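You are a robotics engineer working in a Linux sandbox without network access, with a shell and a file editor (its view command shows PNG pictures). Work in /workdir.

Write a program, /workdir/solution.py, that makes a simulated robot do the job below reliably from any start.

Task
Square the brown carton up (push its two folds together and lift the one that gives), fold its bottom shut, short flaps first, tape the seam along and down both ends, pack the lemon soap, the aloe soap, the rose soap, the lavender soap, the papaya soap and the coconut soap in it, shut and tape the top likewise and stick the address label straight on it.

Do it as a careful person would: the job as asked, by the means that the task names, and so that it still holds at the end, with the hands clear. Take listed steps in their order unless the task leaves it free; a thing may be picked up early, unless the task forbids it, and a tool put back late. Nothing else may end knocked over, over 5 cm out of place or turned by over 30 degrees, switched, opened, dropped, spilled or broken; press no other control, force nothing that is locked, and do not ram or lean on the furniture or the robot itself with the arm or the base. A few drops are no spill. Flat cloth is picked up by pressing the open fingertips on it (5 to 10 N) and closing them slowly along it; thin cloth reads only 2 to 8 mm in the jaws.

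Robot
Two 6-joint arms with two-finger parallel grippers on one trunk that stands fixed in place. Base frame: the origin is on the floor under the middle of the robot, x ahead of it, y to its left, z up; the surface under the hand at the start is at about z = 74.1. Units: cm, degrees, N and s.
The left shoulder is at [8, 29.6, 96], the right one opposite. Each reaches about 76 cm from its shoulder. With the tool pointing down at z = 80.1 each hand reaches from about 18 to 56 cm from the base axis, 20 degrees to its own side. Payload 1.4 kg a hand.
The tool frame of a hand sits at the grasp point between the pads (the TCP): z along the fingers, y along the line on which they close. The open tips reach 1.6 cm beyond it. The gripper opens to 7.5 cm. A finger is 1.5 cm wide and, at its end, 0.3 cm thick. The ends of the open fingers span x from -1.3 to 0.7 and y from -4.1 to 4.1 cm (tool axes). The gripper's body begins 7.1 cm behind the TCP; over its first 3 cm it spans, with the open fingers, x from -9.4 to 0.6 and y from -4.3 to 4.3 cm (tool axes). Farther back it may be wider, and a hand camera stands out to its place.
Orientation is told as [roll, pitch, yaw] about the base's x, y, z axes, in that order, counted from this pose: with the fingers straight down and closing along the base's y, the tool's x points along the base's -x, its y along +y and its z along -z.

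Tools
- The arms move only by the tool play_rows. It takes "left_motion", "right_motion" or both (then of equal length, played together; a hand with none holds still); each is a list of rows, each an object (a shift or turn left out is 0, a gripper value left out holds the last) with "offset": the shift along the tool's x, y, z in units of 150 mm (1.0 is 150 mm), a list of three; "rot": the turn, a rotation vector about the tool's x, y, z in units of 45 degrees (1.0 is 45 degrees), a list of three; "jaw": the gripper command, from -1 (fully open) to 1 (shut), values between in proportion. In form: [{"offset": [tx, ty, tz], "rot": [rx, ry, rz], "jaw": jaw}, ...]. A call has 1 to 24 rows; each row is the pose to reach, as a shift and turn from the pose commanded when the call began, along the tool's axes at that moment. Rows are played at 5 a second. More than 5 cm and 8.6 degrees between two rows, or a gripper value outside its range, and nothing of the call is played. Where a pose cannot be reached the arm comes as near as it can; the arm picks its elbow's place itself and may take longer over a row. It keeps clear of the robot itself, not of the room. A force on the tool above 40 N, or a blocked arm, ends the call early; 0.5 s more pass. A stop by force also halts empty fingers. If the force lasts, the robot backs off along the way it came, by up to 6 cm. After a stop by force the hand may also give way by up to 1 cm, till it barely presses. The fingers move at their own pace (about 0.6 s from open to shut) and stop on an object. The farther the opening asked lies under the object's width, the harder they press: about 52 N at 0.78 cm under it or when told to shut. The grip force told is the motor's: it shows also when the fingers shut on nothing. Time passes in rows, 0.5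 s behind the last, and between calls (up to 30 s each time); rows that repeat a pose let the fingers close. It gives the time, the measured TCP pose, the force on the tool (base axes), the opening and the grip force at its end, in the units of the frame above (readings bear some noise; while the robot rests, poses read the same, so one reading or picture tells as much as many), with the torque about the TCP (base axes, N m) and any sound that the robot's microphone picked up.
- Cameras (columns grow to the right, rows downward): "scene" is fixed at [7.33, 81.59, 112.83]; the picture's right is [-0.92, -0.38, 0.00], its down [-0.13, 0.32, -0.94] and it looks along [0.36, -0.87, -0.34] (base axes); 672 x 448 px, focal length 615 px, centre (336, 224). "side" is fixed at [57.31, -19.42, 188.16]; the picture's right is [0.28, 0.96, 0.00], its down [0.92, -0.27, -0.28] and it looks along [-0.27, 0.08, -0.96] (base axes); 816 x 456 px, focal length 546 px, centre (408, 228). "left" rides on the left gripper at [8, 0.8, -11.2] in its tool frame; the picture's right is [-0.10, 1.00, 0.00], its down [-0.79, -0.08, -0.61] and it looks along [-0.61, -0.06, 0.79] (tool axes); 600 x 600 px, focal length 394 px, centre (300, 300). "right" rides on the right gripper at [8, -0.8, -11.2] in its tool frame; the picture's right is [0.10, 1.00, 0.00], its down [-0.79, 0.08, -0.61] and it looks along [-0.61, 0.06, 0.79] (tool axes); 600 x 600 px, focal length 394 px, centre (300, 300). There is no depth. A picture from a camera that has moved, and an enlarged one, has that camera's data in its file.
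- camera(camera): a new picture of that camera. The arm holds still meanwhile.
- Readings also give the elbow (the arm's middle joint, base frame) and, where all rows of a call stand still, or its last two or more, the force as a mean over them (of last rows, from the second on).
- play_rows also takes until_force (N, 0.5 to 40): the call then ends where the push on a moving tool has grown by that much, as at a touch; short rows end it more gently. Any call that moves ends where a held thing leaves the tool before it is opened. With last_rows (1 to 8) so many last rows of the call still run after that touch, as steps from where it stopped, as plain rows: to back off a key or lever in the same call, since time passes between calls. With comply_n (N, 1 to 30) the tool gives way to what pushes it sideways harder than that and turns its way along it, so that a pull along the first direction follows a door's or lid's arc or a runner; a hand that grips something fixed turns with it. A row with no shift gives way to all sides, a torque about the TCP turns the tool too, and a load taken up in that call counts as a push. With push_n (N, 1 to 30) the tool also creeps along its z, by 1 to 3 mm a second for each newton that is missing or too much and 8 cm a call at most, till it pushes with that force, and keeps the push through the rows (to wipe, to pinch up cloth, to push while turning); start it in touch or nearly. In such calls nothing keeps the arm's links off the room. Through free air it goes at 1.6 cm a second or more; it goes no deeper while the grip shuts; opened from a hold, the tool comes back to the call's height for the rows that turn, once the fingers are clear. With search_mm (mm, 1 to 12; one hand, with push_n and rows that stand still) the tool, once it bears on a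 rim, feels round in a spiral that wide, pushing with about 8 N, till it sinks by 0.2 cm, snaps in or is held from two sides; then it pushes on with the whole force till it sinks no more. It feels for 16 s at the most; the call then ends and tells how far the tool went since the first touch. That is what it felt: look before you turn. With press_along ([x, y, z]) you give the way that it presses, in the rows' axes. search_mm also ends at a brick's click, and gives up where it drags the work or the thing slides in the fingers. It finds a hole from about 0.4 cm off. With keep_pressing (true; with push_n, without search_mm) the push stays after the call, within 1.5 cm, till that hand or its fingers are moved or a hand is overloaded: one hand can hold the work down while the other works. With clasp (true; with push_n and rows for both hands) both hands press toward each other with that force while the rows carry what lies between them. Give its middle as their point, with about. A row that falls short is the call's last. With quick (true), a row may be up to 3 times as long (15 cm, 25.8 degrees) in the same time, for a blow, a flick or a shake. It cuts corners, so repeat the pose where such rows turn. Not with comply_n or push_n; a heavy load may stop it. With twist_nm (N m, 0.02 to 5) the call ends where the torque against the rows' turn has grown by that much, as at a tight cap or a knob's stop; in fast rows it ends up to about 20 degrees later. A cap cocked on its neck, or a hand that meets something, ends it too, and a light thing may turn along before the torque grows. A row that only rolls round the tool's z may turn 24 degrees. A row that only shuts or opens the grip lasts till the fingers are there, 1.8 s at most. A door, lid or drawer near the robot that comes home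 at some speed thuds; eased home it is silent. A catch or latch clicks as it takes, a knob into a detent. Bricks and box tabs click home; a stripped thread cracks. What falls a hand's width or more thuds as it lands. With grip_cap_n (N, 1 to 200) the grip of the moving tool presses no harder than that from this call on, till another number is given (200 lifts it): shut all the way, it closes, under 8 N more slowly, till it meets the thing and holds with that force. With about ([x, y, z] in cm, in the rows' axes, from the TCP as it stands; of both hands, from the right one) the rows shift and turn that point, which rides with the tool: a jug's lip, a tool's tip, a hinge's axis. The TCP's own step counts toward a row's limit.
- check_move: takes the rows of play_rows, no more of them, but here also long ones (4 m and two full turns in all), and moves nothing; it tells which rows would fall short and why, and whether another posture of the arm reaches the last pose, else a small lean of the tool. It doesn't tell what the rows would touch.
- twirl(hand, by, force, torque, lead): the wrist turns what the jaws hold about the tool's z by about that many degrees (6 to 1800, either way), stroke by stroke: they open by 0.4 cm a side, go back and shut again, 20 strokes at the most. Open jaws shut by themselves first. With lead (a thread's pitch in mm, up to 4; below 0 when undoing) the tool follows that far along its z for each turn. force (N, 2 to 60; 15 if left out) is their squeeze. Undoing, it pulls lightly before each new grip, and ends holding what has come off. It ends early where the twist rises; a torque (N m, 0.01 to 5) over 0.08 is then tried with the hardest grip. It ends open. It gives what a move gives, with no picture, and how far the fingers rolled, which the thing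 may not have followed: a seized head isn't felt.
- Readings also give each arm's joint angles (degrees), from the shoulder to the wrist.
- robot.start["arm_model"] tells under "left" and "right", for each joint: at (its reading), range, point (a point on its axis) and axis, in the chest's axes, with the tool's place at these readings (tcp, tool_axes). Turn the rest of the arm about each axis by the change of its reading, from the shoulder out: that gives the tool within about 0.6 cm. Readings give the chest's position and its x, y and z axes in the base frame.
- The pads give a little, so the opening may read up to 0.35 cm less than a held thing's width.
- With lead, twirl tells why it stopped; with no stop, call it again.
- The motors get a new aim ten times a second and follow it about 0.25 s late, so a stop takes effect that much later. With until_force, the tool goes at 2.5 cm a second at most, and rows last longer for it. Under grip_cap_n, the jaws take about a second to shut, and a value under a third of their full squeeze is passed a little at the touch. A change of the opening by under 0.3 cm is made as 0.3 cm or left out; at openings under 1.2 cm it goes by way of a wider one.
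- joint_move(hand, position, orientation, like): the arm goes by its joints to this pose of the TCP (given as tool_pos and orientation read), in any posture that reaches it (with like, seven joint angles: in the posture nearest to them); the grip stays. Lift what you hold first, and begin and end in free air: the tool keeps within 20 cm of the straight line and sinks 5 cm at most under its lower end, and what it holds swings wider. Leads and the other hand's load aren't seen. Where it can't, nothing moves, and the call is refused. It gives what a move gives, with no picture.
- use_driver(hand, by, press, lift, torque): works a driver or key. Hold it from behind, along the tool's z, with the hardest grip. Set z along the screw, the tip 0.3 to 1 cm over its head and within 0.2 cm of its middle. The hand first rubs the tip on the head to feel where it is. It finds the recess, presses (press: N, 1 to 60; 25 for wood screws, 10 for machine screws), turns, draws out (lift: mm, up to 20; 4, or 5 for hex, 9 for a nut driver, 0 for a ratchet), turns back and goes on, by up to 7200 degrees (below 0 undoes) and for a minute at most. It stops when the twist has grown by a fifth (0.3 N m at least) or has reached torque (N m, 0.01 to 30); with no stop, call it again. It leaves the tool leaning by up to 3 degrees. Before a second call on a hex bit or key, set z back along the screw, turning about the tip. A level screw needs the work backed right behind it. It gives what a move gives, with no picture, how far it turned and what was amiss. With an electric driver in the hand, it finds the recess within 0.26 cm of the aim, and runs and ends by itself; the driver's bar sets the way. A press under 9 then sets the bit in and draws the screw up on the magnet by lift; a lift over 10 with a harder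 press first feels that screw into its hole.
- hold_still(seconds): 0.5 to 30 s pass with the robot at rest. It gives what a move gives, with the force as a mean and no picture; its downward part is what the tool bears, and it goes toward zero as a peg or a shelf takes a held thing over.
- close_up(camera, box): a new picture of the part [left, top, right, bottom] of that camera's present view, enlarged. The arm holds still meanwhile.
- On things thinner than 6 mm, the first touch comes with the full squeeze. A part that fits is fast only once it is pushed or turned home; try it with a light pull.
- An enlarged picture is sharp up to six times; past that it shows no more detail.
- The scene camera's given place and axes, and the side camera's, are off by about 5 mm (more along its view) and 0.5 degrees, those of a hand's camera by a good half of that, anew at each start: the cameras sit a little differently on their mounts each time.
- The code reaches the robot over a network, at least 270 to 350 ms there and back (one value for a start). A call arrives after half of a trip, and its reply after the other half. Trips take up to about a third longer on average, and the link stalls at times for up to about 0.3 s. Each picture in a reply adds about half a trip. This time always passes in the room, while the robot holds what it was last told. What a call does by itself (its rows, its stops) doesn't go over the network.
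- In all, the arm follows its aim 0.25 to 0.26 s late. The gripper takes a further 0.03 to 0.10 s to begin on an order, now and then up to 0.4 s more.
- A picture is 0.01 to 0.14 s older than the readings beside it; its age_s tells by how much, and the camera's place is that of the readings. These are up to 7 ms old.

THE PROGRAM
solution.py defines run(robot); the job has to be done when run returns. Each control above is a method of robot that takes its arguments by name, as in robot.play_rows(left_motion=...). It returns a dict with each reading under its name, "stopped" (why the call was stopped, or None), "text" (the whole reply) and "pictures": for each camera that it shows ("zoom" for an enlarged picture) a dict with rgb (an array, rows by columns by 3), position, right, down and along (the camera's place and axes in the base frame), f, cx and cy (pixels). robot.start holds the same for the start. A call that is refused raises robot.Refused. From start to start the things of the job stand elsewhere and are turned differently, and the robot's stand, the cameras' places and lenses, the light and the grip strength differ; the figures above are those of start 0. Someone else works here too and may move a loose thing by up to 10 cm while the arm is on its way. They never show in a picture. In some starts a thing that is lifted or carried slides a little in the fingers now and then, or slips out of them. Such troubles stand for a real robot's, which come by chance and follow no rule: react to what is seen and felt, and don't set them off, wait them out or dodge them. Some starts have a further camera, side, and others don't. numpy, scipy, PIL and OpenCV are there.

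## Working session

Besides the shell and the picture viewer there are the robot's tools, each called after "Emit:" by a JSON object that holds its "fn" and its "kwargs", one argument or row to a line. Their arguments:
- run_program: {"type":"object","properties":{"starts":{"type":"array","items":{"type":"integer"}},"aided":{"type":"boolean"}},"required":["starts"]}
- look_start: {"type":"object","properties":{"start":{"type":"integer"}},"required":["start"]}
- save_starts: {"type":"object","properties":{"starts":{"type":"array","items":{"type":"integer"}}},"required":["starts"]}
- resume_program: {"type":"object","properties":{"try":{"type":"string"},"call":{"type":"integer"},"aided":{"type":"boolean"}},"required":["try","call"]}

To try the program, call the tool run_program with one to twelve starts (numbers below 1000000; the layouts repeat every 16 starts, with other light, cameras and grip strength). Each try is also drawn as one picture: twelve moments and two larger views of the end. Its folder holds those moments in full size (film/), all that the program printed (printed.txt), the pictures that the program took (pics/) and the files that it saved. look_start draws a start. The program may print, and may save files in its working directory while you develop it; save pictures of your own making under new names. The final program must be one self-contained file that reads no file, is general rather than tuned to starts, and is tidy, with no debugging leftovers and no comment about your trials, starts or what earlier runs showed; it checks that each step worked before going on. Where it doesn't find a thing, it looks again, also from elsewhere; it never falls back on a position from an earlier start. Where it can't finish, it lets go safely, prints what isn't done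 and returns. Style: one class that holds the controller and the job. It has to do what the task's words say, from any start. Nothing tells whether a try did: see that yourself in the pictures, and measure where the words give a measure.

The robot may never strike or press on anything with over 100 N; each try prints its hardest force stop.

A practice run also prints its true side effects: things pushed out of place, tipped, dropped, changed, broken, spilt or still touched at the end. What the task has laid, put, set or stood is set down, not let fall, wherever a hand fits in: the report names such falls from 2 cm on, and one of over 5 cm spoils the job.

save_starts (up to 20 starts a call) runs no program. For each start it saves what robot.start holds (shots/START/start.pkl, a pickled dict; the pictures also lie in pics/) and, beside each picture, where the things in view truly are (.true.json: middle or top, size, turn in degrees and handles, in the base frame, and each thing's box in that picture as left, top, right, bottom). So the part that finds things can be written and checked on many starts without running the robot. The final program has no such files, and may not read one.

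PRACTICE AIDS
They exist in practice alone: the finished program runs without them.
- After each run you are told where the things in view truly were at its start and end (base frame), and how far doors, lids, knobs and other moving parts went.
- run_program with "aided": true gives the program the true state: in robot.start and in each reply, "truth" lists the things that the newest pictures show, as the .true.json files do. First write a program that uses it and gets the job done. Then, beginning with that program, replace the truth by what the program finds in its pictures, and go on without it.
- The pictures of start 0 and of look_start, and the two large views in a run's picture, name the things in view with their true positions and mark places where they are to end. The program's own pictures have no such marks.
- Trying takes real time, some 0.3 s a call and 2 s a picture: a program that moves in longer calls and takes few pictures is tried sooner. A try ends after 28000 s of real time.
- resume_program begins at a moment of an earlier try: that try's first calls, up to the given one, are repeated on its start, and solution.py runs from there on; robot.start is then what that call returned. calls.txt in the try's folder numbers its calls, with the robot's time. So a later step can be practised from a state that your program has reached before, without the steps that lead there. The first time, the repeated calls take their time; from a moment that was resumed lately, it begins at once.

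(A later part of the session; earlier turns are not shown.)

```bash
cd /workdir && cat src/e_control.py src/f_look.py
```

```text
class Packer:
    """The controller and the job."""

    def __init__(self, robot):
        self.robot = robot
        self.fixed = {name: picture for name, picture in robot.start["pictures"].items() if name not in SIDE}
        self.errors = {camera: np.zeros(18) for camera in (*SIDE, *self.fixed)}
        self.reading, self.at, self.force, self.width = {}, {}, {}, {}
        self.read(robot.start)
        self.command, self.aim, self.astray = dict(self.reading), dict(self.at), set(SIDE)
        self.mount = {hand: inverse(self.reading[hand]) @ told_frame(robot.start["pictures"][hand]) for hand in SIDE}
        self.opening = {hand: WIDE_OPEN for hand in SIDE}
        self.load = {hand: NO_LOAD for hand in SIDE}
        self.heard, self.table = "", 74.5
        self.carton, self.shear, self.flaps = None, 2.0, np.zeros((2, 4))
        self.found, self.furniture = {}, {}

    # Talking to the robot. Readings and commands are as the motors have them; "at" and "aim" are the true poses.

    def call(self, name, **arguments):
        reply = getattr(self.robot, name)(**arguments)
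        self.read(reply)
        self.heard += " ".join(re.findall("heard:.*", reply["text"]))
        return reply

    def read(self, reply):
        for hand in SIDE:
            if hand + "_tool_pos" in reply:
                axes = Rotation.from_euler("xyz", reply[hand + "_orientation"], degrees=True).as_matrix()
                self.reading[hand] = pose(reply[hand + "_tool_pos"], axes) @ DOWNWARD
                self.at[hand] = true_tool(hand, self.reading[hand], self.errors[hand])
                self.force[hand] = np.array(reply.get(hand + "_mean force", reply[hand + "_ft_force"]))
                self.width[hand] = reply[hand + "_gripper_width"]

    def play(self, paths):
        """Plays one pose a row for each hand."""
        commands = {}
        for hand, path in paths.items():
            if arm_joints(hand, np.array(path))[1].min() < -10:
                raise RuntimeError(f"the {hand} arm can't reach that far")
            bearing = pressing(hand, np.array(path), *self.load[hand][1:])
            commands[hand] = np.r_[[self.command[hand]], told_tool(hand, bearing, self.errors[hand])]
        commands = in_rows(commands, 4.8, 8.3)
        for first in range(0, max(map(len, commands.values())), 24):
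            motions = {}
            for hand, rows in commands.items():
                steps = inverse(self.command[hand]) @ rows[first:first + 24]
                jaw = 1 - 2 * self.opening[hand] / WIDE_OPEN
                motions[hand + "_motion"] = [{"offset": offset.tolist(), "rot": rot.tolist(), "jaw": float(jaw)}
                                             for offset, rot in zip(place(steps) / 15, rotvec(steps) / 45)]
            reply = self.call("play_rows", **motions)
            short = re.search(r"hand out of reach\D*(\d+)", reply["text"])
            for hand, rows in commands.items():
                self.command[hand] = self.reading[hand] if reply["stopped"] else rows[:first + (int(short[1]) if short else 24)][-1]
            if reply["stopped"] or short:
                self.astray.update(paths)
                self.aim.update({hand: self.at[hand] for hand in paths})
                raise RuntimeError(reply["stopped"] or "a pose is out of reach")
        self.aim.update({hand: path[-1] for hand, path in paths.items()})

    def move(self, ways, step=2.5, bend=6.0, rest=0):
        """Goes in straight lines through the poses given for each hand, by so many cm and degrees a row."""
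        paths = in_rows({hand: np.r_[[self.aim[hand]], np.reshape(way, (-1, 4, 4))] for hand, way in ways.items()}, step, bend)
        self.play({hand: [*path] + [path[-1]] * rest for hand, path in paths.items()})

    def settle(self, goals, within=0.25, most=3.0, tries=3):
        """Makes up for the arms' softness: aims beyond the goals, by so many cm at most, till the hands are there."""
        for _ in range(tries):
            aims = {}
            for hand, goal in goals.items():
                distance, angle = apart(goal, self.at[hand])
                if distance > within or angle > 6 * within:
                    wanted, got, aimed = arm_joints(hand, np.array([goal, self.at[hand], self.aim[hand]]))[0]
                    beyond = arm_chain(hand, aimed + wanted - got)[0]
                    aims[hand] = blend(goal, beyond, min(1.0, most / max(apart(goal, beyond)[0], 0.01)))
            if aims:
                self.move(aims, step=1.0)

    def steer(self, ways, aims=None, step=1.5, within=0.35, most=2.0):
        """Goes exactly through poses, settling at each. Aims, if given, allow for the forces that are expected there."""
        aims, slack = aims or ways, dict.fromkeys(ways, pose())
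        for index in range(min(map(len, ways.values()))):
            self.move({hand: slack[hand] @ way[index] for hand, way in aims.items()}, step=step)
            self.settle({hand: way[index] for hand, way in ways.items()}, within, most, 2)
            slack = {hand: blend(way[index], self.aim[hand], 0.7) @ inverse(way[index]) for hand, way in aims.items()}

    def anchor(self, hand):
        """Rows count from the commanded pose. This sets it anew, in free air, once it is in doubt."""
        if hand in self.astray:
            tool = self.reading[hand]
            angles = Rotation.from_matrix((tool @ DOWNWARD)[:3, :3]).as_euler("xyz", degrees=True)
            try:
                self.call("joint_move", hand=hand, position=place(tool).tolist(), orientation=angles.tolist())
            except self.robot.Refused:
                return
            self.command[hand], self.aim[hand] = tool, self.at[hand]
            self.astray.remove(hand)

    def grip(self, hand, opening):
        self.opening[hand] = opening
        self.play({hand: [self.aim[hand]] * 5})
        return self.width[hand]

    def holds(self, hand, width):
        return width - min(0.9, 0.7 * width) < self.width[hand] < width + 0.6

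    def take_up(self, hand, frame, balls, weight):
        """Notes that a hand now carries a thing which these balls cover."""
        centres = apply(inverse(self.at[hand]) @ frame, balls[:, :3])
        self.load[hand] = np.c_[centres, balls[:, 3]], weight * Z, np.average(centres, 0, balls[:, 3]**3)

    def resisted(self, hand, direction):
        """About how hard the fingertips push that way, as the arm's bending shows."""
        give = apply(pressing(hand, self.at[hand], direction), TIP) - apply(self.at[hand], TIP)
        return (apply(self.aim[hand], TIP) - apply(self.at[hand], TIP)) @ give / (give @ give)

    def wait(self, seconds):
        self.call("hold_still", seconds=seconds)

    # Keeping clear

    def room(self, *but):
        """The blocks of all that stands about, besides the carton and the table."""
        return ROBOT_BLOCKS + [part for name, parts in self.furniture.items() if name not in but for part in parts]

    def panels(self, *but):
        if self.carton is None:
            return []
        return [part for name, part in carton_blocks(self.carton, self.shear, self.flaps).items() if name not in but]

    def top(self):
        return block(pose(), (0, 150), (-150, 150), (self.table - 30, self.table))

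    def rest(self, hand):
        """Where a hand is out of the way."""
        return fingertip((30, 32 * SIDE[hand], 100), 20, 0, 0)

    def balls(self, hand, tool=None):
        joints = arm_joints(hand, self.at[hand] if tool is None else tool)[0]
        return arm_balls(hand, joints, self.opening[hand], self.load[hand][0])

    def risk(self, hand, tools, blocks, touched=(), other=None, clear=2.0):
        """How near each of some ways comes to joint stops, to blocks and to the other arm.

        The fingertips may meet the touched blocks. The other hand stays, unless its way is given.
        """
        margin = arm_joints(hand, tools)[1]
        centres, radii, depths = self.balls(hand, tools)
        lack = np.maximum(clear + radii - block_gaps(centres, blocks),
                          np.minimum(clear, depths / 3 - 1.2) + radii - block_gaps(centres, touched))
        theirs, their_radii, _ = self.balls(OTHER[hand], other)
        squares = ((centres**2).sum(-1)[..., None] + (theirs**2).sum(-1)[..., None, :]
                   - 2 * centres @ np.swapaxes(theirs, -1, -2))
        between = (np.sqrt(np.abs(squares).astype(np.float32)) - their_radii.astype(np.float32)).min(-1)
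        lack = np.maximum(np.maximum(lack, clear + 1 + radii - between), 0)
        short = np.maximum(12 - margin, 0)
        return (lack.max(-1)**2 + (lack**2).sum(-1) / 8 + (short / 5)**2 + 50 * (margin < 2)).sum(-1)

    def travel(self, hand, goal, opening=None):
        """Takes a hand through free air to a pose, round whatever is in the way."""
        blocks = self.room() + self.panels() + [self.top()]
        self.opening[hand] = self.opening[hand] if opening is None else opening
        self.anchor(hand)
        start, end = arm_joints(hand, np.array([self.aim[hand], goal]))[0]

        def way(detour, count):
            share = np.linspace(0, 1, count)[:, None]
            joints = (mix(start, end, share) + np.sin(np.pi * share) * vec(*detour[:6])
                      + np.sin(2 * np.pi * share) * vec(*detour[6:]))
            low, high = np.minimum(start, end), np.maximum(start, end)
            limits = np.minimum(JOINT_RANGE[:, 0] + [4, 4, 30, 4, 8, 4], low), np.maximum(JOINT_RANGE[:, 1] - 8, high)
            return arm_chain(hand, np.clip(joints, *limits))[0]

        def cost(*detour):
            tools = way(detour, 22)
            length = norm(np.diff(place(tools), axis=-2)).sum(-1)
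            return self.risk(hand, tools[:, 1:-1], blocks, clear=3) * (length + 10) / 50 + norm(vec(*detour))[:, 0] / 15

        detour = np.zeros(12)
        if cost(*detour[:, None, None])[0] > 1.5:
            detour = search(cost, [(-size, size) for size in (30, 40, 40, 45, 30, 30, 15, 20, 20, 20, 15, 15)], 80, 9)[0]
        tools = way(detour, 300)
        length, angle = apart(tools[:-1], tools[1:])
        rows = np.cumsum(np.maximum(length / 3.6, angle / 7.2))
        ends = np.searchsorted(rows, np.linspace(0, rows[-1], int(rows[-1]) + 2)[1:-1])
        self.play({hand: [*tools[ends + 1], goal]})

    def plan_touch(self, hand, points, other=None):
        """A stance of the shut hand, as its pose with the tips at the origin, in which it can press down on these points."""
        self.opening[hand] = 0
        points = np.reshape(points, (-1, 3))

        def stance(lean_x, lean_y, yaw):
            return fingertip((0, 0, 0), lean_x, lean_y, outward(hand, points[0]) + yaw)

        def cost(*values):
            return (self.risk(hand, pose(points) @ stance(*values), self.room(), self.panels(), other)
                    + ((vec(*values)[:, 0] / vec(35, 35, 120))**2).sum(-1))

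        values, risk = search(cost, [(-45, 45), (-45, 45), (-110, 110)])
        self.log('touch', hand, values, round(risk, 1))
        return stance(*values)
    # Looking

    def see(self, camera, target=None, radius=22):
        """A new view. That of a fixed camera is enlarged round the target."""
        if camera in SIDE:
            return self.view(camera, self.call("camera", camera=camera)["pictures"][camera])
        whole = self.view(camera, self.fixed[camera])
        size = vec(*whole.rgb.shape[1::-1])
        half = size * min(0.5, whole.f * radius / norm(target - place(whole.frame)) / size[1])
        middle = np.clip(project(whole, target), half, size - half)
        box = np.r_[middle - half, middle + half].astype(int).tolist()
        return self.view(camera, self.call("close_up", camera=camera, box=box)["pictures"]["zoom"])

    def view(self, camera, picture):
        view = SimpleNamespace(camera=camera, rgb=np.ascontiguousarray(picture["rgb"], np.uint8), f=picture["f"],
                               centre=vec(picture["cx"], picture["cy"]) - 0.5, told=told_frame(picture),
                               tool=self.reading.get(camera), cast=1.0, maps={})
        view.frame, hulls = true_frame(view, self.errors[camera]), []
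        if camera in SIDE:
            grey_gripper = view.rgb[470:590, 220:380].mean((0, 1))
            view.cast = (grey_gripper / grey_gripper.mean())**0.3
            hulls = [apply(self.at[camera], points) for points in gripper_hulls(self.width[camera])]
        balls = np.concatenate([np.c_[self.balls(hand)[:2]] + vec(0, 0, 0, 0.8) for hand in SIDE if hand != camera])
        view.free = free_range(view, ROBOT_BLOCKS, balls, hulls)
        return view

    def viewpoint(self, hand, target, distance, slant):
        """A tool pose with the target in the clear part of its picture, seen from above at about this slant to +x and +y."""
        camera = pose(axes=np.c_[-Y, -X, -Z]) @ turn(x=-19) @ inverse(self.mount[hand])
        blocks = self.room() + self.panels() + [self.top()]

        def tool(slant_x, slant_y, spin, far):
            return pose(target) @ turn(-slant_y, slant_x) @ turn(z=outward(hand, target) + spin) @ shift(z=far) @ camera

        def cost(*values):
            amiss = (vec(*values)[:, 0] - vec(*slant, 0, distance)) / vec(20, 20, 80, distance / 5)
            return self.risk(hand, tool(*values), blocks, clear=4) + (amiss**2).sum(-1)

        return tool(*search(cost, [(-60, 60), (-60, 60), (-110, 110), (0.7 * distance, 1.6 * distance)])[0])

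    def survey(self):
        """Looks the table over from many postures. That also shows how far the readings are off."""
        low = min(place(tool)[2] for tool in self.at.values())
        self.furniture["unseen"] = [block(pose(), (0, 150), (-150, 150), (0, min(88, low - 6))),
                                    block(pose(), (46, 150), (-45, 45), (0, 104))]
        views = []
        self.travel("left", self.rest("left"), 0)
        for hand in ("right", "left"):
            for tool in arm_chain(hand, SURVEY_POSTURES)[0]:
                self.travel(hand, tool, 0)
                views.append(self.see(hand))
        views += [self.see(camera, vec(*target)) for camera in self.fixed for target in ((45, 25, 76), (58, -8, 82), (42, -42, 76))]
        self.errors, _, support = adjust(views)
        if min(support[hand] for hand in SIDE) < 200:
            raise RuntimeError("the cameras show too little to go by")
        self.fixed = {camera: picture for camera, picture in self.fixed.items() if support[camera] > 25}
        for hand in SIDE:
            self.at[hand], self.aim[hand] = true_tool(hand, np.array([self.reading[hand], self.command[hand]]), self.errors[hand])
        self.log(support)
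        return [view for view in views if view.camera in (*SIDE, *self.fixed)]

    def find_things(self, views):
        self.carton = lying(shift(40, 0, self.table), self.shear)
        if not self.fit_carton(best_views(views, place(self.carton), 24), (20, 22, 3, 30, 0)):
            self.look_at_carton(spans=(20, 22, 3, 45, 0))
        self.table = place(self.ground())[2]
        x, y, z = *place(self.carton)[:2], self.table
        self.seek("leaflet", views, (x + 24, y, z, 0), (14, 25, 0.3, 45))
        self.seek("table edge", views, (x - 20, y, z, 0), (9, 0, 0, 15))
        self.seek("label", views, (44, y - 42, z + 8.5, 0), (20, 22, 1, 35))
        self.seek("gun", views, (32, y - 30, z + 3.9, 0), (20, 22, 0.5, 45))
        label = self.frame("label")
        self.seek("tool board", views, (*apply(label, (-1.5, 6.8, 0))[:2], z + 1.2, heading(label), 32, 26.5), (5, 5, 0, 20, 2, 2))
        for name in SOAPS:
            self.seek(name, views, (50, y + 38, z + 4.2, 0, 4.85), (32, 28, 0.6, 100, 0.6))
        middle = np.median([self.found[name][:2] for name in SOAPS], 0)
        self.seek("soap board", views, (*middle, z + 1.2, 0, 21, 30), (6, 6, 0, 100, 3, 4))
        del self.furniture["unseen"]

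    def frame(self, name):
        return level(*self.found[name][:4])

    def note(self, name, values):
        self.found[name] = np.array(values, float)
        self.furniture[name] = BULK.get(name, MODELS[name][0])(self.frame(name), *values[4:])

    def seek(self, name, views, guess, spans):
        """Finds a thing within spans of a guess of its x, y, z, yaw and sizes; if need be, in new views from elsewhere."""
        shape, marks = MODELS[name]
        target, spans = vec(*guess[:3]), np.array(spans, float)
        hand = "left" if target[1] > place(self.carton)[1] - 15 else "right"
        for slant in ((-10, 0), (-30, 25), (-30, -25), None):
            values, quality = fit(best_views(views, target, max(spans[:2])), lambda *at: shape(level(*at[:4]), *at[4:]),
                                  marks, guess, spans)
            self.sought(name, values, quality, views)
            if quality > (0.72 if name in (*SOAPS, "gun", "label") else 0.6):
                return self.note(name, values)
            if slant is None:
                raise RuntimeError(f"the {name} can't be found")
            self.travel(hand, self.viewpoint(hand, target, 36, slant))
            views, spans[:2] = views + [self.see(hand)], spans[:2] + 3

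    def check_thing(self, name, hand, limit=1.5):
        """Makes sure, from where a hand is, that a thing still lies where it was, and notes more exactly where."""
        before, tool, sizes = self.frame(name), self.aim[hand], [0.1] * (len(self.found[name]) - 4)
        self.seek(name, [self.see(hand)], self.found[name], (12, 12, 0.1, 45, *sizes))
        if np.dot(apart(before, self.frame(name)), (1, 0.1)) > limit or self.aim[hand] is not tool:
            raise RuntimeError(f"the {name} has moved")

    def ground(self):
        """The frame on the table under the front wall of the carton while it lies."""
        return self.carton @ inverse(lying(pose(), self.shear))

    def fit_carton(self, views, spans, end=None):
        """Fits the carton's x, y, z, yaw and shear anew, and the flaps of one end. Tells whether the views bear it out."""
        def state(x, y, z, yaw, shear, *angles):
            flaps = self.flaps.tolist()
            if angles:
                flaps[end] = angles
            sheared = wall_frame(FRONT, self.shear) @ inverse(wall_frame(FRONT, shear)) if abs(self.carton[2, 2]) < 0.5 else pose()
            return level(x, y, z, yaw) @ pose(axes=self.carton) @ sheared, shear, flaps

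        angles = () if end is None else self.flaps[end]
        values, quality = fit(views, lambda *at: list(carton_blocks(*state(*at)).values()), carton_marks(),
                              (*place(self.carton), 0, self.shear, *angles), np.r_[spans, [60] * len(angles)])
        if quality > 0.55:
            self.carton, self.shear, flaps = state(*values)
            self.flaps = np.array(flaps)
        self.fitted(views, quality)
        return quality > 0.55

    def look_at_carton(self, end=None, hands=("right", "left"), spans=(12, 12, 0, 30, 0)):
        """Sees how the carton stands, and the flaps of one end, with these hands' cameras and the fixed ones."""
        target = self.bulk_middle(self.carton)
        for slant in ((-15, 40), (-35, 25), (0, 25)):
            for hand in hands:
                self.travel(hand, self.viewpoint(hand, target, 40, vec(*slant) * vec(1, SIDE[hand])))
            if self.fit_carton([self.see(camera, target) for camera in (*hands, *self.fixed)], spans, end):
                return
            spans = np.multiply(spans, 1.4)
        raise RuntimeError("the carton isn't as it should be")

    def check_carton(self, hands, limit=1.5):
        """Makes sure, from where these hands are, that the carton is still where they are about to touch it."""
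        before, target = self.carton, self.bulk_middle(self.carton)
        found = self.fit_carton([self.see(camera, target) for camera in (*hands, *self.fixed)], (12, 12, 0, 30, 0))
        if not found or np.dot(apart(before, self.carton), (1, 0.15)) > limit:
            raise RuntimeError("the carton has moved")

    def corners(self, carton):
        signs = vec(*np.meshgrid((-1, 1), (-1, 1), (-1, 1))).reshape(8, 3)
        return np.concatenate([apply(middle, signs * half) for middle, half in carton_blocks(carton, self.shear, self.flaps).values()])

    def bulk_middle(self, carton):
        corners = self.corners(carton)
        return (corners.min(0) + corners.max(0)) / 2

    def on_table(self, centre, axes):
        """The pose in which the carton, turned so, touches the table with its bulk over a point."""
        turned = pose(axes=axes)
        return pose((*(centre[:2] - self.bulk_middle(turned)[:2]), self.table - self.corners(turned)[:, 2].min()), axes)
```

```bash
cd /workdir && cat src/g_square.py src/h_flaps.py
```

```text
    # Squaring up

    def free_spot(self, wish, pointing_at):
        """A frame on the table, near a wished x and y, where the carton has room with its length toward a point."""
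        outline = vec(*np.meshgrid(np.linspace(-11.5, 11.5, 5), np.linspace(-8.5, 8.5, 3)), 0.6).reshape(-1, 3)

        def spot(x, y):
            return level(x, y, self.table, atan2d(pointing_at[1] - y, pointing_at[0] - x))

        def cost(x, y):
            points = apply(spot(x, y), outline)
            crowding = np.maximum(3 - block_gaps(points, self.room()), 0).max(-1)
            overhang = np.maximum(-1 - apply(inverse(self.frame("table edge")), points)[..., 0], 0).max(-1)
            return crowding**2 + overhang**2 + (norm(vec(x, y) - wish)[:, 0] / 5)**2

        return spot(*search(cost, [(25, 55), (-30, 20)])[0])

    def choose_station(self):
        """Where the carton is to stand for the work on it. For taping, its seam has to point ahead of the left shoulder."""
        self.station = self.free_spot((39, -9), (21, 26))

    def rolled(self, angle, spot, count=10):
        """The carton's poses as it is rolled about its length, on the table, and brought to a spot."""
        first, swivel = self.bulk_middle(self.carton), wrap(heading(spot) - heading(self.carton), 180)
        return np.array([self.on_table(mix(first, place(spot), share), turn(z=swivel * share) @ self.carton @ turn(x=angle * share))
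                         for share in np.linspace(0, 1, count)])

    def make_room(self):
        """Two fingertips slide the flat carton away from the trunk, if it lies too near to be opened and taken."""
        middle = self.ground() @ shift(y=-WIDTH / 2)
        outline = vec(*np.meshgrid(np.linspace(-13, 13, 7), np.linspace(-19.5, 19.5, 7)), 0.6).reshape(-1, 3)

        def cost(x, y, yaw):
            points = apply(level(x, y, self.table, yaw), outline)
            crowding = np.maximum(3 - block_gaps(points, self.room()), 0).max(-1)
            return 4 * crowding**2 + ((vec(x - 45, y - place(self.station)[1], yaw + 8)[:, 0] / vec(4, 12, 15))**2).sum(-1)

        x, y, _ = place(middle)
        (far, y, yaw), _ = search(cost, [(x, x + 15), (y - 6, y + 6), (-20, 20)])
        self.log('room', vec(x, far, y, yaw))
        if min(far, 43) < x + 2.5:
            return
        goal = level(far, y, self.table, yaw)
        stances = {hand: self.plan_touch(hand, apply(np.array([middle, goal]), (0, 12 * SIDE[hand], 1.5)), self.rest(OTHER[hand]))
                   for hand in SIDE}

        def tips(frame, height, force=(0, 0, 0)):
            return {hand: pressing(hand, pose(apply(frame, (0, 12 * SIDE[hand], height))) @ stances[hand], force) for hand in SIDE}

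        for hand, tool in tips(middle, 4).items():
            self.travel(hand, tool)
        self.move(tips(middle, 0.8, -6 * Z), step=0.6)
        self.move(tips(goal, 0.8, vec(2, 0, -6)), step=0.8, rest=2)
        self.move({hand: shift(z=vec(0, 5)) @ self.at[hand] for hand in SIDE})
        self.carton = goal @ inverse(middle) @ self.carton
        self.look_at_carton()

    @staticmethod
    def opening_arc(shears, slide):
        """Each fingertip's place, lean and force while the lying carton opens and slides right, and how far it has slid."""
        def by(*pairs):
            return np.interp(shears, *zip(*pairs))

        slid, radius = by((50, 0), (95, slide)), by((45, WIDTH), (90, WIDTH - 2.5))
        force = by((15, 24), (35, 9), (50, 5), (90, 3.5), (115, 5))
        left = vec(0, LENGTH / 2 + by((60, 0.35), (115, 1.2)) - slid, by((35, 0), (50, 1.2)))
        right = vec(0, -LENGTH / 2 - 0.5 - slid - radius * cosd(shears), radius * sind(shears) + by((60, -0.7), (120, 0.6)))
        return {"left": (left, by((70, -28), (112, -52)), vec(0, -force, by((20, -6), (45, 0)))),
                "right": (right, by((25, -8), (90, 22)), vec(0, force, by((90, 0), (115, -3))))}, slid

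    def open_tube(self):
        """Pushes the carton's two folds together and lifts the right one. Tells whether it gave."""
        ground, leans = self.ground(), {}
        slide = np.clip(place(ground)[1] - place(self.station)[1] + 2, 6, 12)
        self.opening.update(left=0, right=0)

        def tip(hand, point, sideways, force=(0, 0, 0), lean=None):
            tool = ground @ pose(point, turn(x=sideways)) @ fingertip((0, 0, 0), leans[hand] if lean is None else lean, 0, 0)
            return pressing(hand, tool, force @ ground[:3, :3].T) if np.any(force) else tool

        def follow(first, last):
            arc = self.opening_arc(np.linspace(first, last, int(abs(last - first) / 5) + 2), slide)[0]
            self.move({hand: tip(hand, *arc[hand]) for hand in SIDE}, step=1.5)

        shears = np.linspace(2, 112, 8)
        arc, slid = self.opening_arc(shears, slide)
        panels = list(carton_blocks(lying(ground @ shift(y=-slid), shears), shears, self.flaps).values())
        for hand in SIDE:
            (leans[hand],), risk = search(lambda lean: np.abs(lean[:, 0] - 10) / 20 + self.risk(
                hand, tip(hand, *arc[hand][:2], lean=lean), ROBOT_BLOCKS, self.room() + panels, self.rest(OTHER[hand]), 1), [(-15, 35)], 40, 3)
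            self.log('arc', hand, round(leans[hand]), round(risk, 1))
        folds = {"left": (LENGTH / 2 + 0.3, -28, 6), "right": (-LENGTH / 2 - WIDTH - 0.3, -8, 2)}

        def at_folds(gap, height, squeeze=0, lean_on=0):
            return {hand: tip(hand, (0, y + gap * SIDE[hand], height), sideways, vec(0, -squeeze * SIDE[hand], -lean_on * down))
                    for hand, (y, sideways, down) in folds.items()}

        for hand, tool in at_folds(1.4, 10).items():
            self.travel(hand, tool)
        self.check_carton(SIDE)
        ground = self.ground()
        self.move(at_folds(1.4, 2.5))
        self.move(at_folds(1.4, -0.3, 0, 0.8), step=0.5)
        self.move(at_folds(0, 0, 4, 1), step=0.8)
        if self.shear < 10:
            self.move(at_folds(0, 0, 24, 1), step=0.8, bend=3)
            self.move({"right": tip("right", (0, folds["right"][0], 3), vec(-12, 10, -8), 24 * Y)}, step=0.8, bend=2.5)
            self.shot('scene', tag='pop')
        follow(12 if self.shear < 10 else 30, 45)
        gave = self.resisted("right", ground[:3, 1]) > 2.2
        self.log('gave', self.resisted("right", ground[:3, 1]), self.resisted("left", -ground[:3, 1]))
        if gave:
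            follow(50, 112)
            self.shot('scene', tag='held')
            self.wait(4)
            ground, slide, self.shear = ground @ shift(y=-slide), 0, 58.0
            self.carton = lying(ground, self.shear)
            follow(105, 70)
        arc = self.opening_arc(60 if gave else 45, 0)[0]
        self.move({hand: tip(hand, point + vec(0, vec(2, 3, 3) * SIDE[hand], vec(1, 2, 8)), sideways)
                   for hand, (point, sideways, _) in arc.items()}, step=1.5)
        return gave

    def stand_up(self):
        """The left hand takes the lying carton by its uppermost bottom flap and stands it on its top flaps."""
        cartons = self.rolled(90, self.station, 13)
        cartons = shift(z=np.interp(range(13), [0, 2, 10, 12], [0, 1.5, 1.5, 0])) @ cartons
        share = np.linspace(0, 1, 13)

        def way(along, lean, flip, slant):
            bends = mix(slant, np.maximum(0.55 * slant - 10, 0), share)
            tools = cartons @ flap_frame(BACK, BOTTOM, -bends, self.shear) @ pinch(along, lean, flip)
            edgewise = cartons[0] @ flap_frame(BACK, BOTTOM, 0, self.shear) @ pinch(along, lean, flip) @ shift(z=vec(-6, 0))
            return pose(apply(edgewise, TIP), tools[..., :1, :, :]) @ pose(-TIP), tools

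        def cost(*values):
            entry, tools = way(*values)
            self.opening["left"] = 6
            risk = self.risk("left", entry, self.room(), self.panels(), self.rest("right"), 1.5)
            self.opening["left"] = 0
            risk += self.risk("left", tools[:, ::3], self.room(), panels, self.rest("right"))
            return risk + ((vec(*values)[:, 0] / vec(8, 60, 99, 25))**2).sum(-1)

        panels = [part for name, part in carton_blocks(cartons[::3], self.shear, self.flaps).items() if name != (BOTTOM, BACK)]
        values, risk = search(cost, [(-8, 8), (-70, 70), (-1, 1), (0, 45)])
        self.log('stand', values, round(risk, 1))
        entry, tools = way(*values)
        self.travel("right", self.rest("right"))
        self.travel("left", entry[0], 6)
        self.check_carton(["left"])
        self.steer({"left": entry})
        self.opening["left"] = 0
        self.move({"left": tools[0]}, step=0.6, rest=3)
        self.shot('scene', tag='grip')
        if not self.holds("left", BOARD):
            raise RuntimeError("the fingers missed the flap")
        self.move({"left": tools[:11]})
        self.move({"left": tools[11:]}, step=0.8)
        self.carton = cartons[-1]
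        self.shot('scene', tag='stands')

    def square_walls(self):
        """Both hands hold the standing carton by its flaps and shear it so far past square that it springs back to it."""
        if not self.holds("left", BOARD):
            grasp = self.plan_pinch("left", BACK, self.carton, np.array([self.shear, 90, 135]), np.zeros(3))
            self.take_flap("left", BACK, grasp)
        self.look_at_carton(BOTTOM, ["right"], (6, 6, 0, 20, 20))
        beyond = 142 if self.shear < 90 else 90 - 2.5 * (self.shear - 90)
        shears = np.r_[np.linspace(self.shear, beyond, 13), np.linspace(beyond, 90, 7)]
        goal = self.rolled(0, self.station)[-1]
        cartons = np.array([blend(self.carton, goal, min(step / 8, 1)) for step in range(len(shears))])

        def frames(wall):
            return cartons @ flap_frame(wall, BOTTOM, mix(self.flaps[BOTTOM, wall], 0, np.arange(len(shears)) / 3), shears)

        ways = {"left": frames(BACK) @ inverse(frames(BACK)[0]) @ self.at["left"]}
        grasp = self.plan_pinch("right", RIGHT, cartons[::4], shears[::4], 0 * shears[::4], ways["left"][::4])
        self.take_flap("right", RIGHT, grasp)
        ways["right"] = frames(RIGHT) @ grasp
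        self.move({hand: way[:13] for hand, way in ways.items()})
        self.shot('side', tag='sheared')
        self.wait(6)
        self.move({hand: way[13:] for hand, way in ways.items()})
        self.carton, self.shear = goal, 90.0
        for hand in SIDE:
            self.leave_flap(hand)
    # Flaps

    def upper(self):
        """The end of the standing carton that is up."""
        return TOP if self.carton[2, 2] > 0 else BOTTOM

    def plan_pinch(self, hand, wall, cartons, shears, angles, other=None):
        """The best grip on an upper flap, in the flap's frame, for taking it through these states."""
        self.opening[hand] = 0
        flaps, end = self.flaps.tolist(), self.upper()
        flaps[end][wall] = angles
        panels = [part for name, part in carton_blocks(cartons, shears, flaps).items() if name != (end, wall)]
        frames = cartons @ flap_frame(wall, end, angles, shears)
        other = self.rest(OTHER[hand])[None] if other is None else other

        def cost(*values):
            return (self.risk(hand, frames @ pinch(*values), self.room(), panels, other) + np.abs(values[1][:, 0]) / 60
                    + self.risk(hand, frames[[0, -1]] @ pinch(*values) @ shift(z=-6), self.room(), other=other[[0, -1]]))

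        values, risk = search(cost, [(2.5 - half_span(wall), half_span(wall) - 2.5), (-78, 78), (-1, 1)])
        self.log('pinch', hand, wall, self.why(hand, frames @ pinch(*values), other, panels), values, round(risk, 1))
        return pinch(*values)

    def take_flap(self, hand, wall, grasp):
        tool = self.carton @ flap_frame(wall, self.upper(), self.flaps[self.upper(), wall], self.shear) @ grasp
        self.travel(hand, tool @ shift(z=-6), 4)
        self.check_carton([hand])
        self.steer({hand: tool @ shift(z=vec(-5, 0))})
        self.grip(hand, 0)
        if not self.holds(hand, BOARD):
            raise RuntimeError("the fingers missed the flap")

    def leave_flap(self, hand):
        self.aim[hand] = self.at[hand]
        self.grip(hand, 4)
        self.move({hand: self.aim[hand] @ shift(z=-6.5)})

    def drag_to_station(self):
        """The left hand draws the open carton to its station by the nearer long flap."""
        cartons, wall = self.rolled(0, self.station, 4), self.share_out((FRONT, BACK))["right"]
        angles = np.full(4, self.flaps[self.upper(), wall])
        grasp = self.plan_pinch("left", wall, cartons, self.shear, angles)
        self.travel("right", self.rest("right"))
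        self.take_flap("left", wall, grasp)
        tools = cartons @ flap_frame(wall, self.upper(), angles, self.shear) @ grasp
        self.move({"left": tools}, step=1.0, bend=3)
        self.settle({"left": tools[-1]}, tries=1)
        self.carton = cartons[-1]
        self.leave_flap("left")

    def start_flap(self, hand, wall, angle=55):
        """Twists an upper flap inward. A push on a crease that is still stiff would only shear or shove the carton."""
        end = self.upper()
        bends = np.linspace(self.flaps[end, wall], angle, 10)
        grasp = self.plan_pinch(hand, wall, self.carton, self.shear, bends[::3], self.at[OTHER[hand]][None])
        self.take_flap(hand, wall, grasp)
        tools = self.carton @ flap_frame(wall, end, bends, self.shear) @ grasp
        self.move({hand: tools}, bend=5)
        self.settle({hand: tools[-1]}, within=0.5, tries=1)
        self.shot('scene', tag='twisted')
        self.wait(3)
        self.move({hand: tools[:4:-1]})
        self.flaps[end, wall] = 0.55 * angle
        self.leave_flap(hand)

    def share_out(self, walls):
        """Which hand takes which of two opposite walls."""
        leftward = [place(self.carton @ wall_frame(wall))[1] for wall in walls]
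        return {"right": walls[np.argmin(leftward)], "left": walls[np.argmax(leftward)]}

    def plan_fold(self, hand, end, wall, angle, alongs, other, keep_out=()):
        """How a fingertip, somewhere between two places along a flap, bends it to an angle."""
        self.opening[hand] = 0
        rest, share = self.flaps[end, wall], np.linspace(0, 1, 10)
        angles = np.r_[rest - 12, np.linspace(rest - 18, angle, 9)]
        frames = self.carton @ flap_frame(wall, end, angles, self.shear)
        faces, radius = frames[:, :3, 1], np.r_[10, np.interp(angles[1:], [45, 90], [5.6, 5.2])]
        moment = np.clip(0.07 * (angles - rest), 0, np.interp(angles, [0, 150], [1.7, 3])) * half_span(wall)
        forces = (moment / radius)[:, None] * faces
        flaps = self.flaps.tolist()
        flaps[end][wall] = np.maximum(angles, max(rest, 35))
        panels = carton_blocks(self.carton, self.shear, flaps)
        touched = [panels.pop((end, wall)), panels.pop((end, (wall + 2) % 4)), panels.pop(wall)]
        blocks = [*self.room(*SOAPS), *panels.values(), *keep_out]

        def way(along, *values):
            lean_x, lean_y, yaw = (mix(first, first + change, share) for first, change in zip(values[:3], values[3:]))
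            return fingertip(apply(frames, vec(along, -BOARD - 0.3, radius)), lean_x, lean_y, outward(hand, place(self.carton)) + yaw)

        def leaving(tools):
            return shift(z=3) @ tools[..., 6, :, :] @ shift(z=-3)

        def cost(*values):
            tools = way(*values)
            strained = np.maximum(6 - arm_joints(hand, np.array([pressing(hand, tools[:, -1], forces[-1]), leaving(tools)]))[1].min(0), 0)
            glancing = np.maximum(np.interp(angles, [-20, 60], [-0.65, 0.35]) - (tools[..., :3, 2] * faces).sum(-1), 0).max(-1)
            return (self.risk(hand, tools, blocks, touched, other, 1.5) + 20 * glancing + (strained / 3)**2
                    + norm(vec(*values[4:]))[:, 0] / 30 + ((vec(*values[:3])[:, 0] / vec(8, 50, 50))**2).sum(-1))

        values, risk = search(cost, [alongs] + [(-size, size) for size in (45, 45, 105, 30, 30, 15)])
        self.log('fold', hand, wall, values, round(risk, 1))
        tools = way(*values)
        return SimpleNamespace(end=end, wall=wall, angles=angles, along=values[0], tools=tools,
                               aims=pressing(hand, tools, forces), back=[*tools[:5:-1], leaving(tools)])

    def plan_pair(self, end, walls, angles, alongs, keep_out=()):
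        """How both hands bend two opposite flaps, in line with each other so that the carton stays put."""
        walls = self.share_out(walls)
        across = half_span(walls["right"] + 1)
        for_left = block(self.carton @ flap_frame(walls["right"], end, 0, self.shear), (-4, 4), (across + 1, across + 9), (0, 22))
        right = self.plan_fold("right", end, walls["right"], angles["right"], alongs, self.rest("left"), [for_left, *keep_out])
        left = self.plan_fold("left", end, walls["left"], angles["left"], (-right.along,) * 2, right.tools)
        return {"right": right, "left": left}

    def fold(self, plans, seconds):
        for hand, plan in plans.items():
            self.travel(hand, plan.tools[0])
        self.check_carton(plans)
        self.steer({hand: plan.tools[1:] for hand, plan in plans.items()}, {hand: plan.aims[1:] for hand, plan in plans.items()},
                   within=0.8, most=6)
        self.shot('scene', tag='bent')
        self.wait(seconds)
        for plan in plans.values():
            self.flaps[plan.end, plan.wall] = plan.angles[-1]

    def unfold(self, plans):
        """Lets bent flaps spring back as far as they will, and lifts the fingers off them."""
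        self.move({hand: plan.back for hand, plan in plans.items()})
        for plan in plans.values():
            self.flaps[plan.end, plan.wall] = 0.6 * plan.angles[-1]

    def crease(self, end, walls, angle, seconds):
        plans = self.plan_pair(end, walls, dict.fromkeys(SIDE, angle), (4 - half_span(walls[0]), half_span(walls[0]) - 4))
        self.fold(plans, seconds)
        self.unfold(plans)

    def tuck_top(self):
        """Folds the short top flaps in, and a long one over them.

        The right flap meets the soaps before it is bent enough to stay, so it is held down meanwhile.
        """
        walls = self.share_out((FRONT, BACK))
        long_flap = self.carton @ flap_frame(walls["left"], TOP, 0)
        sweep = block(long_flap, (-LENGTH / 2, LENGTH / 2), (0, FLAP - 1), (0, FLAP - 1))
        away = -np.sign(apply(inverse(self.carton @ flap_frame(self.share_out((LEFT, RIGHT))["right"], TOP, 0)), place(long_flap))[0])
        plans = self.plan_pair(TOP, (LEFT, RIGHT), {"left": 158, "right": 114}, sorted(away * vec(2.5, 4.5)), [sweep])
        self.fold(plans, 15)
        self.move({"right": pressing("right", plans["right"].tools[-1], -12 * Z)}, step=1)
        self.unfold({"left": plans["left"]})
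        self.shot('side', tag='short')
        self.start_flap("left", walls["left"], 62)
        self.unfold({"right": plans["right"]})
```

```bash
cd /workdir && cat src/i_tape.py src/j_turn.py src/k_soaps.py src/l_label.py; cat dev/exp_full.py
```

```text
    # Taping

    def plan_gun(self):
        """How to lay the gun on its board so that the hand can take it facing the butt, as taping needs."""
        home, board = self.frame("gun"), self.furniture["tool board"]
        around = [*self.room("gun", "tool board"), block(self.station, (-16, 12), (-13, 13), (0, 18))]
        self.opening["right"] = 5

        def laid(x, y, yaw):
            return home @ level(x, y, 0, yaw)

        def cost(x, y, yaw, lean):
            gun, lifts = laid(x, y, yaw), shift(z=vec(0, 8))
            risk = sum(self.risk("right", lifts @ tools, ROBOT_BLOCKS + self.furniture["label"], other=self.rest("left"), clear=1.5)
                       for tools in (home @ gun_grasp(lean), gun @ gun_grasp(lean), gun @ TAPING_GRASP))
            points = np.concatenate([apply(laid(x * share, y * share, yaw * share), GUN_BALLS[:, :3]) for share in (0.5, 1)], -2)
            crowding = np.maximum(1.5 + np.tile(GUN_BALLS[:, 3], 2) - block_gaps(points, around), 0).max(-1)
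            feet = apply(gun, [ROLL + (0, 2, -3.3), ROLL + (2, 0, -3.3), (0, 0, -3.3)])
            overhang = np.maximum(block_gaps(feet, board), 0).max(-1)
            return risk + 2 * crowding**2 + 4 * overhang**2 + ((vec(x, y, yaw, lean - 15)[:, 0] / vec(12, 15, 120, 25))**2).sum(-1)

        values, risk = search(cost, [(-8, 10), (-14, 4), (20, 110), (0, 30)])
        self.log('gun', values, round(risk, 1))
        self.gun_home, self.gun_ready, self.carrying_grasp = home, laid(*values[:3]), gun_grasp(values[3])

    def take_gun(self, grasp):
        self.travel("right", shift(z=8) @ self.frame("gun") @ grasp, 5.5)
        self.check_thing("gun", "right")
        tool = self.frame("gun") @ grasp
        self.move({"right": tool}, step=1.5)
        self.settle({"right": tool})
        self.grip("right", 0)
        if not self.holds("right", HANDLE_WIDTH):
            raise RuntimeError("the fingers missed the tape gun")
        self.grasp = grasp
        self.take_up("right", self.at["right"] @ inverse(grasp), GUN_BALLS, GUN_WEIGHT)
        del self.furniture["gun"]
        self.move({"right": shift(z=2.5) @ tool}, step=1.0)

    def lay_gun(self, gun):
        tool = gun @ self.grasp
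        self.move({"right": shift(z=2.5) @ tool}, bend=5)
        self.settle({"right": shift(z=2.5) @ tool}, tries=1)
        self.move({"right": shift(z=-2.7) @ self.aim["right"]}, step=0.7)
        self.load["right"] = NO_LOAD
        self.move({"right": tool}, rest=1)
        self.grip("right", 5.5)
        self.move({"right": shift(z=8) @ tool})
        self.note("gun", (*place(gun), heading(gun)))
        self.check_thing("gun", "right", 4)

    def shift_gun(self, goal):
        self.take_gun(self.carrying_grasp)
        self.lay_gun(goal)

    def seam(self):
        """A frame in the middle of the shut upper flaps' outside: x along the seam to the left, z up."""
        frame = self.carton @ turn(y=180 * (self.carton[2, 2] < 0)) @ shift(z=HALF_HEIGHT + BOARD)
        return frame @ turn(z=180 * (frame[1, 0] < 0))

    def rolling(self, track):
        """The tool's poses for a track of the roller."""
        along, up, slope = np.array(track, float).T[:3]
        return self.seam() @ shift(along, 0, up) @ turn(y=180 - slope) @ turn(x=-90) @ pose(-ROLLER) @ self.grasp

    def roll(self, track, holder, weight):
        """Runs the roller along a track while the left hand holds the carton down. Gives what was heard."""
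        self.heard = ""
        forward, upward = np.array(track, float).T[3:]
        ahead = forward[:, None] * self.seam()[:3, 0]
        self.move({"right": pressing("right", self.rolling(track), ahead + upward[:, None] * Z, apply(inverse(self.grasp), ROLLER)),
                   "left": pressing("left", holder, -0.6 * ahead - weight * Z)}, step=0.7, bend=4)
        self.gun_log(track)
        return self.heard

    def tape(self, end):
        """Presses the long flaps shut and tapes up the right end, along the seam and down the left end."""
        self.take_gun(TAPING_GRASP)
        self.move({"right": shift(z=12) @ self.aim["right"]}, step=1.5)

        def holder():
            return self.seam() @ fingertip((4, 0, 0.5), -45, 0, 180)

        self.travel("left", shift(z=8) @ holder(), WIDE_OPEN)
        self.check_carton(["left"])
        self.settle({"left": shift(z=8) @ holder()})
        self.move({"left": [shift(z=3) @ holder(), pressing("left", holder(), -15 * Z)]}, step=1.2)
        self.flaps[end] = 90
        self.check_carton(["left"], 3)
        start = self.rolling(ONSET)[0]
        self.travel("right", shift(z=10) @ start)
        self.move({"right": start}, step=1.5)
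        self.settle({"right": start})
        self.gun_log(ONSET[:1])
        if "rip" not in self.roll(ONSET, holder(), 17):
            raise RuntimeError("the tape doesn't catch")
        self.roll(OVER_THE_EDGE, holder(), 17)
        self.move({"left": [holder(), shift(z=4) @ holder() @ shift(z=-3)]})
        spot = apply(self.seam(), (9, -6.5, 0))
        holder = pose(spot) @ self.plan_touch("left", spot, self.rolling([OVER_THE_EDGE[-1], *ALONG_THE_SEAM[::2], *DOWN_THE_END, CUT[-1]]))
        self.travel("left", shift(z=4) @ holder)
        self.move({"left": [holder, pressing("left", holder, -13 * Z)]}, step=1)
        self.roll(ALONG_THE_SEAM, holder, 13)
        for point in PAST_THE_EDGE:
            self.roll([point], holder, 13)
            self.settle({"right": self.rolling([point])[0]}, within=0.6)
        self.roll(DOWN_THE_END[:1], holder, 13)
        self.roll(DOWN_THE_END, holder, 13)
        if "snap" not in self.roll(CUT, holder, 13):
            raise RuntimeError("the tape isn't cut")
        self.roll(LIFT_OFF, holder, 13)
        self.move({"left": [holder, shift(z=3) @ holder @ shift(z=-3)]})
        self.travel("right", shift(z=12) @ self.gun_ready @ self.grasp)
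        self.lay_gun(self.gun_ready)
    # Turning the taped carton over

    def plan_clasp(self, hand, wall, cartons):
        """A hand's pose on an end wall, in the carton's frame, for carrying it through these poses."""
        self.opening[hand] = 0
        panels = list(carton_blocks(cartons, 90, self.flaps).values())
        gaps = np.r_[3, np.zeros(len(cartons) - 2), 3]

        def grasp(phase, lean, flip):
            return (wall_frame(wall) @ shift(0, -BOARD - 0.2, 1) @ turn(y=phase) @ turn(x=lean - 90)
                    @ turn(z=180 * (flip > 0)) @ pose(-TIP))

        def cost(*values):
            tools = cartons @ pose(-gaps[:, None] * wall_frame(wall)[:3, 1]) @ grasp(*values)
            return self.risk(hand, tools, self.room() + [self.top()], panels, self.rest(OTHER[hand])) + np.abs(values[1][:, 0] - 45) / 30

        values, risk = search(cost, [(-180, 180), (15, 65), (-1, 1)])
        self.log('clasp', hand, values, round(risk, 1))
        return grasp(*values)

    def roll_over(self, angle, force=7):
        """Both hands clasp the carton by its ends, roll it about its length and set it down where both reach well."""
        cartons = self.rolled(angle, self.free_spot((42, 0), (42, 100)))
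        cartons = np.array([cartons[0], *(shift(z=1.8) @ cartons), cartons[-1]])
        walls = self.share_out((LEFT, RIGHT))
        grasps = {hand: self.plan_clasp(hand, wall, cartons) for hand, wall in walls.items()}
        inward = {hand: (cartons @ wall_frame(wall))[:, :3, 1] for hand, wall in walls.items()}

        def beside(index, gap):
            return {hand: pose(-gap * inward[hand][index]) @ cartons[index] @ grasps[hand] for hand in SIDE}

        for hand, tool in beside(0, 3).items():
            self.travel(hand, tool)
        self.check_carton(SIDE)
        self.move(beside(0, 1.2))
        self.settle(beside(0, 1.2))
        aims = {hand: pressing(hand, cartons @ grasps[hand], force * inward[hand]) for hand in SIDE}
        self.move({hand: way[0] for hand, way in aims.items()}, step=0.7)
        self.move({hand: way[1:-1] for hand, way in aims.items()}, step=1.5, bend=4)
        self.shot('scene', tag='over')
        self.move({hand: shift(z=-0.7) @ way[-1] for hand, way in aims.items()}, step=0.7)
        self.move(beside(-1, 3), step=1)
        self.carton = cartons[-1]
    # Soaps

    def slot(self, name):
        """Where a soap belongs: two rows from the carton's right end, and one on top, all clear of the left top flap."""
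        floor = self.carton @ turn(z=180 * (self.carton[1, 0] < 0)) @ shift(z=BOARD - HALF_HEIGHT)
        row, column = divmod(SOAPS.index(name), 2)
        first, half = (self.furniture[soap][0][1] for soap in (SOAPS[column], name))
        along = (half[0] + 0.7, 2 * first[0] + half[0] + 1.2, 2 * first[0] + 1)[row] - LENGTH / 2
        return floor @ shift(along, (half[1] + 0.8) * (2 * column - 1), half[2] + 2 * first[2] * (row == 2))

    def plan_carry(self, name, goal):
        """The tool's pose for taking a soap, its way down to where it puts it at a goal, and their risk."""
        soap, half = self.furniture[name][0]
        self.opening["left"] = 2 * half[1] + 1
        under = block(soap, (-20, 20), (-20, 20), (-9, -half[2]))
        blocks = self.room("soap board", *SOAPS) + self.panels(*((BOTTOM, wall) for wall in range(4)))
        heights = mix(self.table + 22 - place(goal)[2], 0, vec(0, 0.25, 0.5, 0.75, 1))
        swerve = vec(1, 0.7, 0.35, 0, 0)

        def ends(along, lean, side, flip, pitch, roll, turned, aside, lean_x, lean_y):
            grasp = turn(z=180 * (flip > 0)) @ fingertip(vec(along, 0, 1 - half[2] + np.abs(lean) / 60), lean, 0, 0)
            way = (goal @ shift(aside * swerve, 0, heights + half[0] * np.abs(sind(pitch)) + half[1] * np.abs(sind(roll)))
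                   @ turn(roll + lean_y * swerve, pitch + lean_x * swerve) @ turn(z=180 * (turned > 0)))
            return soap @ turn(x=side) @ grasp, way @ grasp, way

        def cost(*values):
            take, put, way = ends(*values)
            scraping = np.maximum(3.2 - block_gaps(apply(way[:, :3, None], SOAP_BALLS[:, :3]), blocks), 0)
            return (self.risk("left", shift(z=vec(0, 7)) @ take, blocks, [under, *self.room(name)], clear=1.5)
                    + self.risk("left", put, blocks, clear=1.2) + (scraping**2).sum((1, 2))
                    + ((vec(*values)[:, 0] / vec(4, 25, 10, 99, 9, 9, 99, 8, 40, 30))**2).sum(-1))

        values, risk = search(cost, [(-size, size) for size in (half[0] - 1.5, 42, 15, 1, 15, 12, 1, 7, 35, 20)], 300, 10)
        self.log('carry', name, values, round(risk, 1))
        return *ends(*values)[:2], risk

    def spare_spot(self, name):
        """A free place on the table, in easy reach, for a soap."""
        soap, half = self.furniture[name][0]
        blocks, edge = self.room(name) + self.panels(), self.frame("table edge")

        def cost(x, y):
            point = vec(x, y, self.table + 1)
            tight = np.maximum(7 - np.minimum(block_gaps(point, blocks), apply(inverse(edge), point)[..., 0]), 0)
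            return (tight**2 + ((np.hypot(x - 6, y - 30) - 42) / 4)**2 + norm(point - place(soap)) / 20)[:, 0]

        spot = search(cost, [(20, 60), (5, 55)])[0]
        return level(*spot, self.table + half[2], heading(soap) + outward("left", spot) - outward("left", place(soap)))

    def pack(self, name):
        """Puts a soap into the carton, or nearer first, if it can't be taken as the carton needs."""
        goal = self.slot(name)
        take, put, risk = self.plan_carry(name, goal)
        if risk > 25:
            goal = self.spare_spot(name)
            take, put, risk = self.plan_carry(name, goal)
        before, width = self.frame(name), self.found[name][4]
        self.travel("left", shift(z=7) @ take, min(width + 2.2, WIDE_OPEN))
        self.settle({"left": shift(z=7) @ take}, tries=1)
        self.check_thing(name, "left")
        moved = self.frame(name) @ inverse(before)
        self.move({"left": moved @ shift(z=-7) @ self.aim["left"]}, step=1.5)
        self.settle({"left": moved @ take}, tries=1)
        self.grip("left", 0)
        if not self.holds("left", width):
            raise RuntimeError(f"the fingers missed the {name} soap")
        self.take_up("left", self.furniture.pop(name)[0][0], SOAP_BALLS, SOAP_WEIGHT)
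        self.move({"left": shift(z=7) @ moved @ take})
        self.travel("left", put[0])
        self.steer({"left": put})
        self.grip("left", self.width["left"] + 0.9)
        self.load["left"] = NO_LOAD
        self.move({"left": put[-2::-1]})
        self.note(name, (*apply(goal, 0.31 * width * Z), heading(goal), width))
        self.shot('left', tag='packed')
    # The label

    def label_place(self):
        """On the near top flap, along the seam."""
        return self.seam() @ shift(y=3.6)

    def laying(self, along, up):
        """The right tool's pose for holding the label over its place."""
        return self.label_place() @ label_grip(along, up, 32, self.label_aside)

    def take_label(self):
        """Pinches the end that sticks out of the feeder and draws the label off."""
        def peeling(pitch, aside):
            return self.frame("label") @ label_grip(vec(-4, 0, -3, -7, -7), vec(0, 0, 1, 5, 12), pitch + vec(0, 0, 0, 5, 10), aside)

        def cost(pitch, aside):
            self.label_aside = aside
            tools = np.concatenate([peeling(pitch, aside), self.laying(vec(2, 0, -7), vec(10, 1, 6))], 1)
            return self.risk("right", tools, self.room("label") + [self.top()], other=self.rest("left")) + (pitch + aside)[:, 0] / 20

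        self.travel("right", self.viewpoint("right", place(self.frame("label")), 24, (-20, 0)), 3.5)
        self.check_thing("label", "right")
        values, risk = search(cost, [(22, 50), (0, 40)], 60, 4)
        self.log('label', values, round(risk, 1))
        tools, self.label_aside = peeling(*values), values[1]
        self.travel("right", tools[0])
        self.steer({"right": tools[:2]}, step=1)
        self.grip("right", 0)
        self.move({"right": tools[2:]}, step=0.6)
        self.take_up("right", self.at["right"], HANGING_LABEL, 0)
        self.shot('scene', place(self.at["right"]), 12, 'label')
        self.shot('right', tag='label')

    def lay_label(self):
        """Lets the label's free end down on its place; the left hand presses it on, and the right lets go."""
        goal = self.label_place()
        self.travel("right", self.laying(2.2, 10))
        self.load["right"] = NO_LOAD
        stance = self.plan_touch("left", apply(goal, [(9, 0, 5), (0, 0, 0), (-4, -2, 2)]), self.laying(vec(2, 0, -7), vec(10, 1, 6)))

        def dab(*spots):
            for spot in spots:
                tool = pose(apply(goal, (*spot, 0))) @ stance
                self.move({"left": [shift(z=2) @ self.at["left"], shift(z=2) @ tool, pressing("left", tool, -6 * Z)]}, step=1)

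        self.travel("left", pose(apply(goal, (9, 0, 5))) @ stance)
        self.check_carton(["left"])
        self.settle({"right": self.laying(2.2, 10)})
        self.shot('right', tag='label')
        self.steer({"right": self.laying(vec(2.2, 1.7, 0.6, 0), vec(8, 5, 3, 0.8))}, step=0.8)
        dab((4, 0), (0, 0))
        self.grip("right", 1.3)
        self.move({"right": self.laying(-4, 1.5)}, step=0.5)
        self.move({"right": self.laying(-7, 6)}, step=1.5)
        dab((-4, 2), (-4, -2), (4, -2), (4, 2))
        self.move({"left": shift(z=4) @ self.at["left"]})
        self.shot('scene', place(goal), 12, 'label')
from hook import *
def run(robot):
    s=Dev(robot); s.begin(); s.plan_gun()
    s.make_room(); s.open_tube(); s.look_at_carton(spans=(12,12,0,30,40)); s.stand_up(); s.square_walls()
    s.look_at_carton(BOTTOM,spans=(12,12,0,30,30))
    s.travel('left',s.rest('left'))
    for w in (RIGHT,LEFT): s.start_flap('right',w)
    s.look_at_carton(BOTTOM,spans=(12,12,0,30,30))
    s.crease(BOTTOM,(LEFT,RIGHT),158,15); s.look_at_carton(BOTTOM,spans=(12,12,0,30,10))
    s.travel('right',s.rest('right')); s.start_flap('left',BACK); s.start_flap('left',FRONT); s.look_at_carton(BOTTOM,spans=(12,12,0,30,10))
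    s.crease(BOTTOM,(FRONT,BACK),90,8); s.look_at_carton(BOTTOM,spans=(12,12,0,30,10))
    s.shift_gun(s.gun_ready); s.tape(BOTTOM); s.look_at_carton()
    s.roll_over(0); s.look_at_carton(); s.roll_over(90); s.look_at_carton(); s.roll_over(90); s.look_at_carton(TOP); s.drag_to_station(); s.look_at_carton(TOP)
    for n in SOAPS: s.pack(n)
    s.look_at_carton(TOP); s.tuck_top(); s.look_at_carton(TOP)
    s.travel('right',s.rest('right')); s.start_flap('left',s.share_out((FRONT,BACK))['right']); s.look_at_carton(TOP); s.crease(TOP,(FRONT,BACK),90,5); s.look_at_carton(TOP)
    s.tape(TOP); s.shift_gun(s.gun_home); s.look_at_carton(); s.take_label(); s.lay_label()
```

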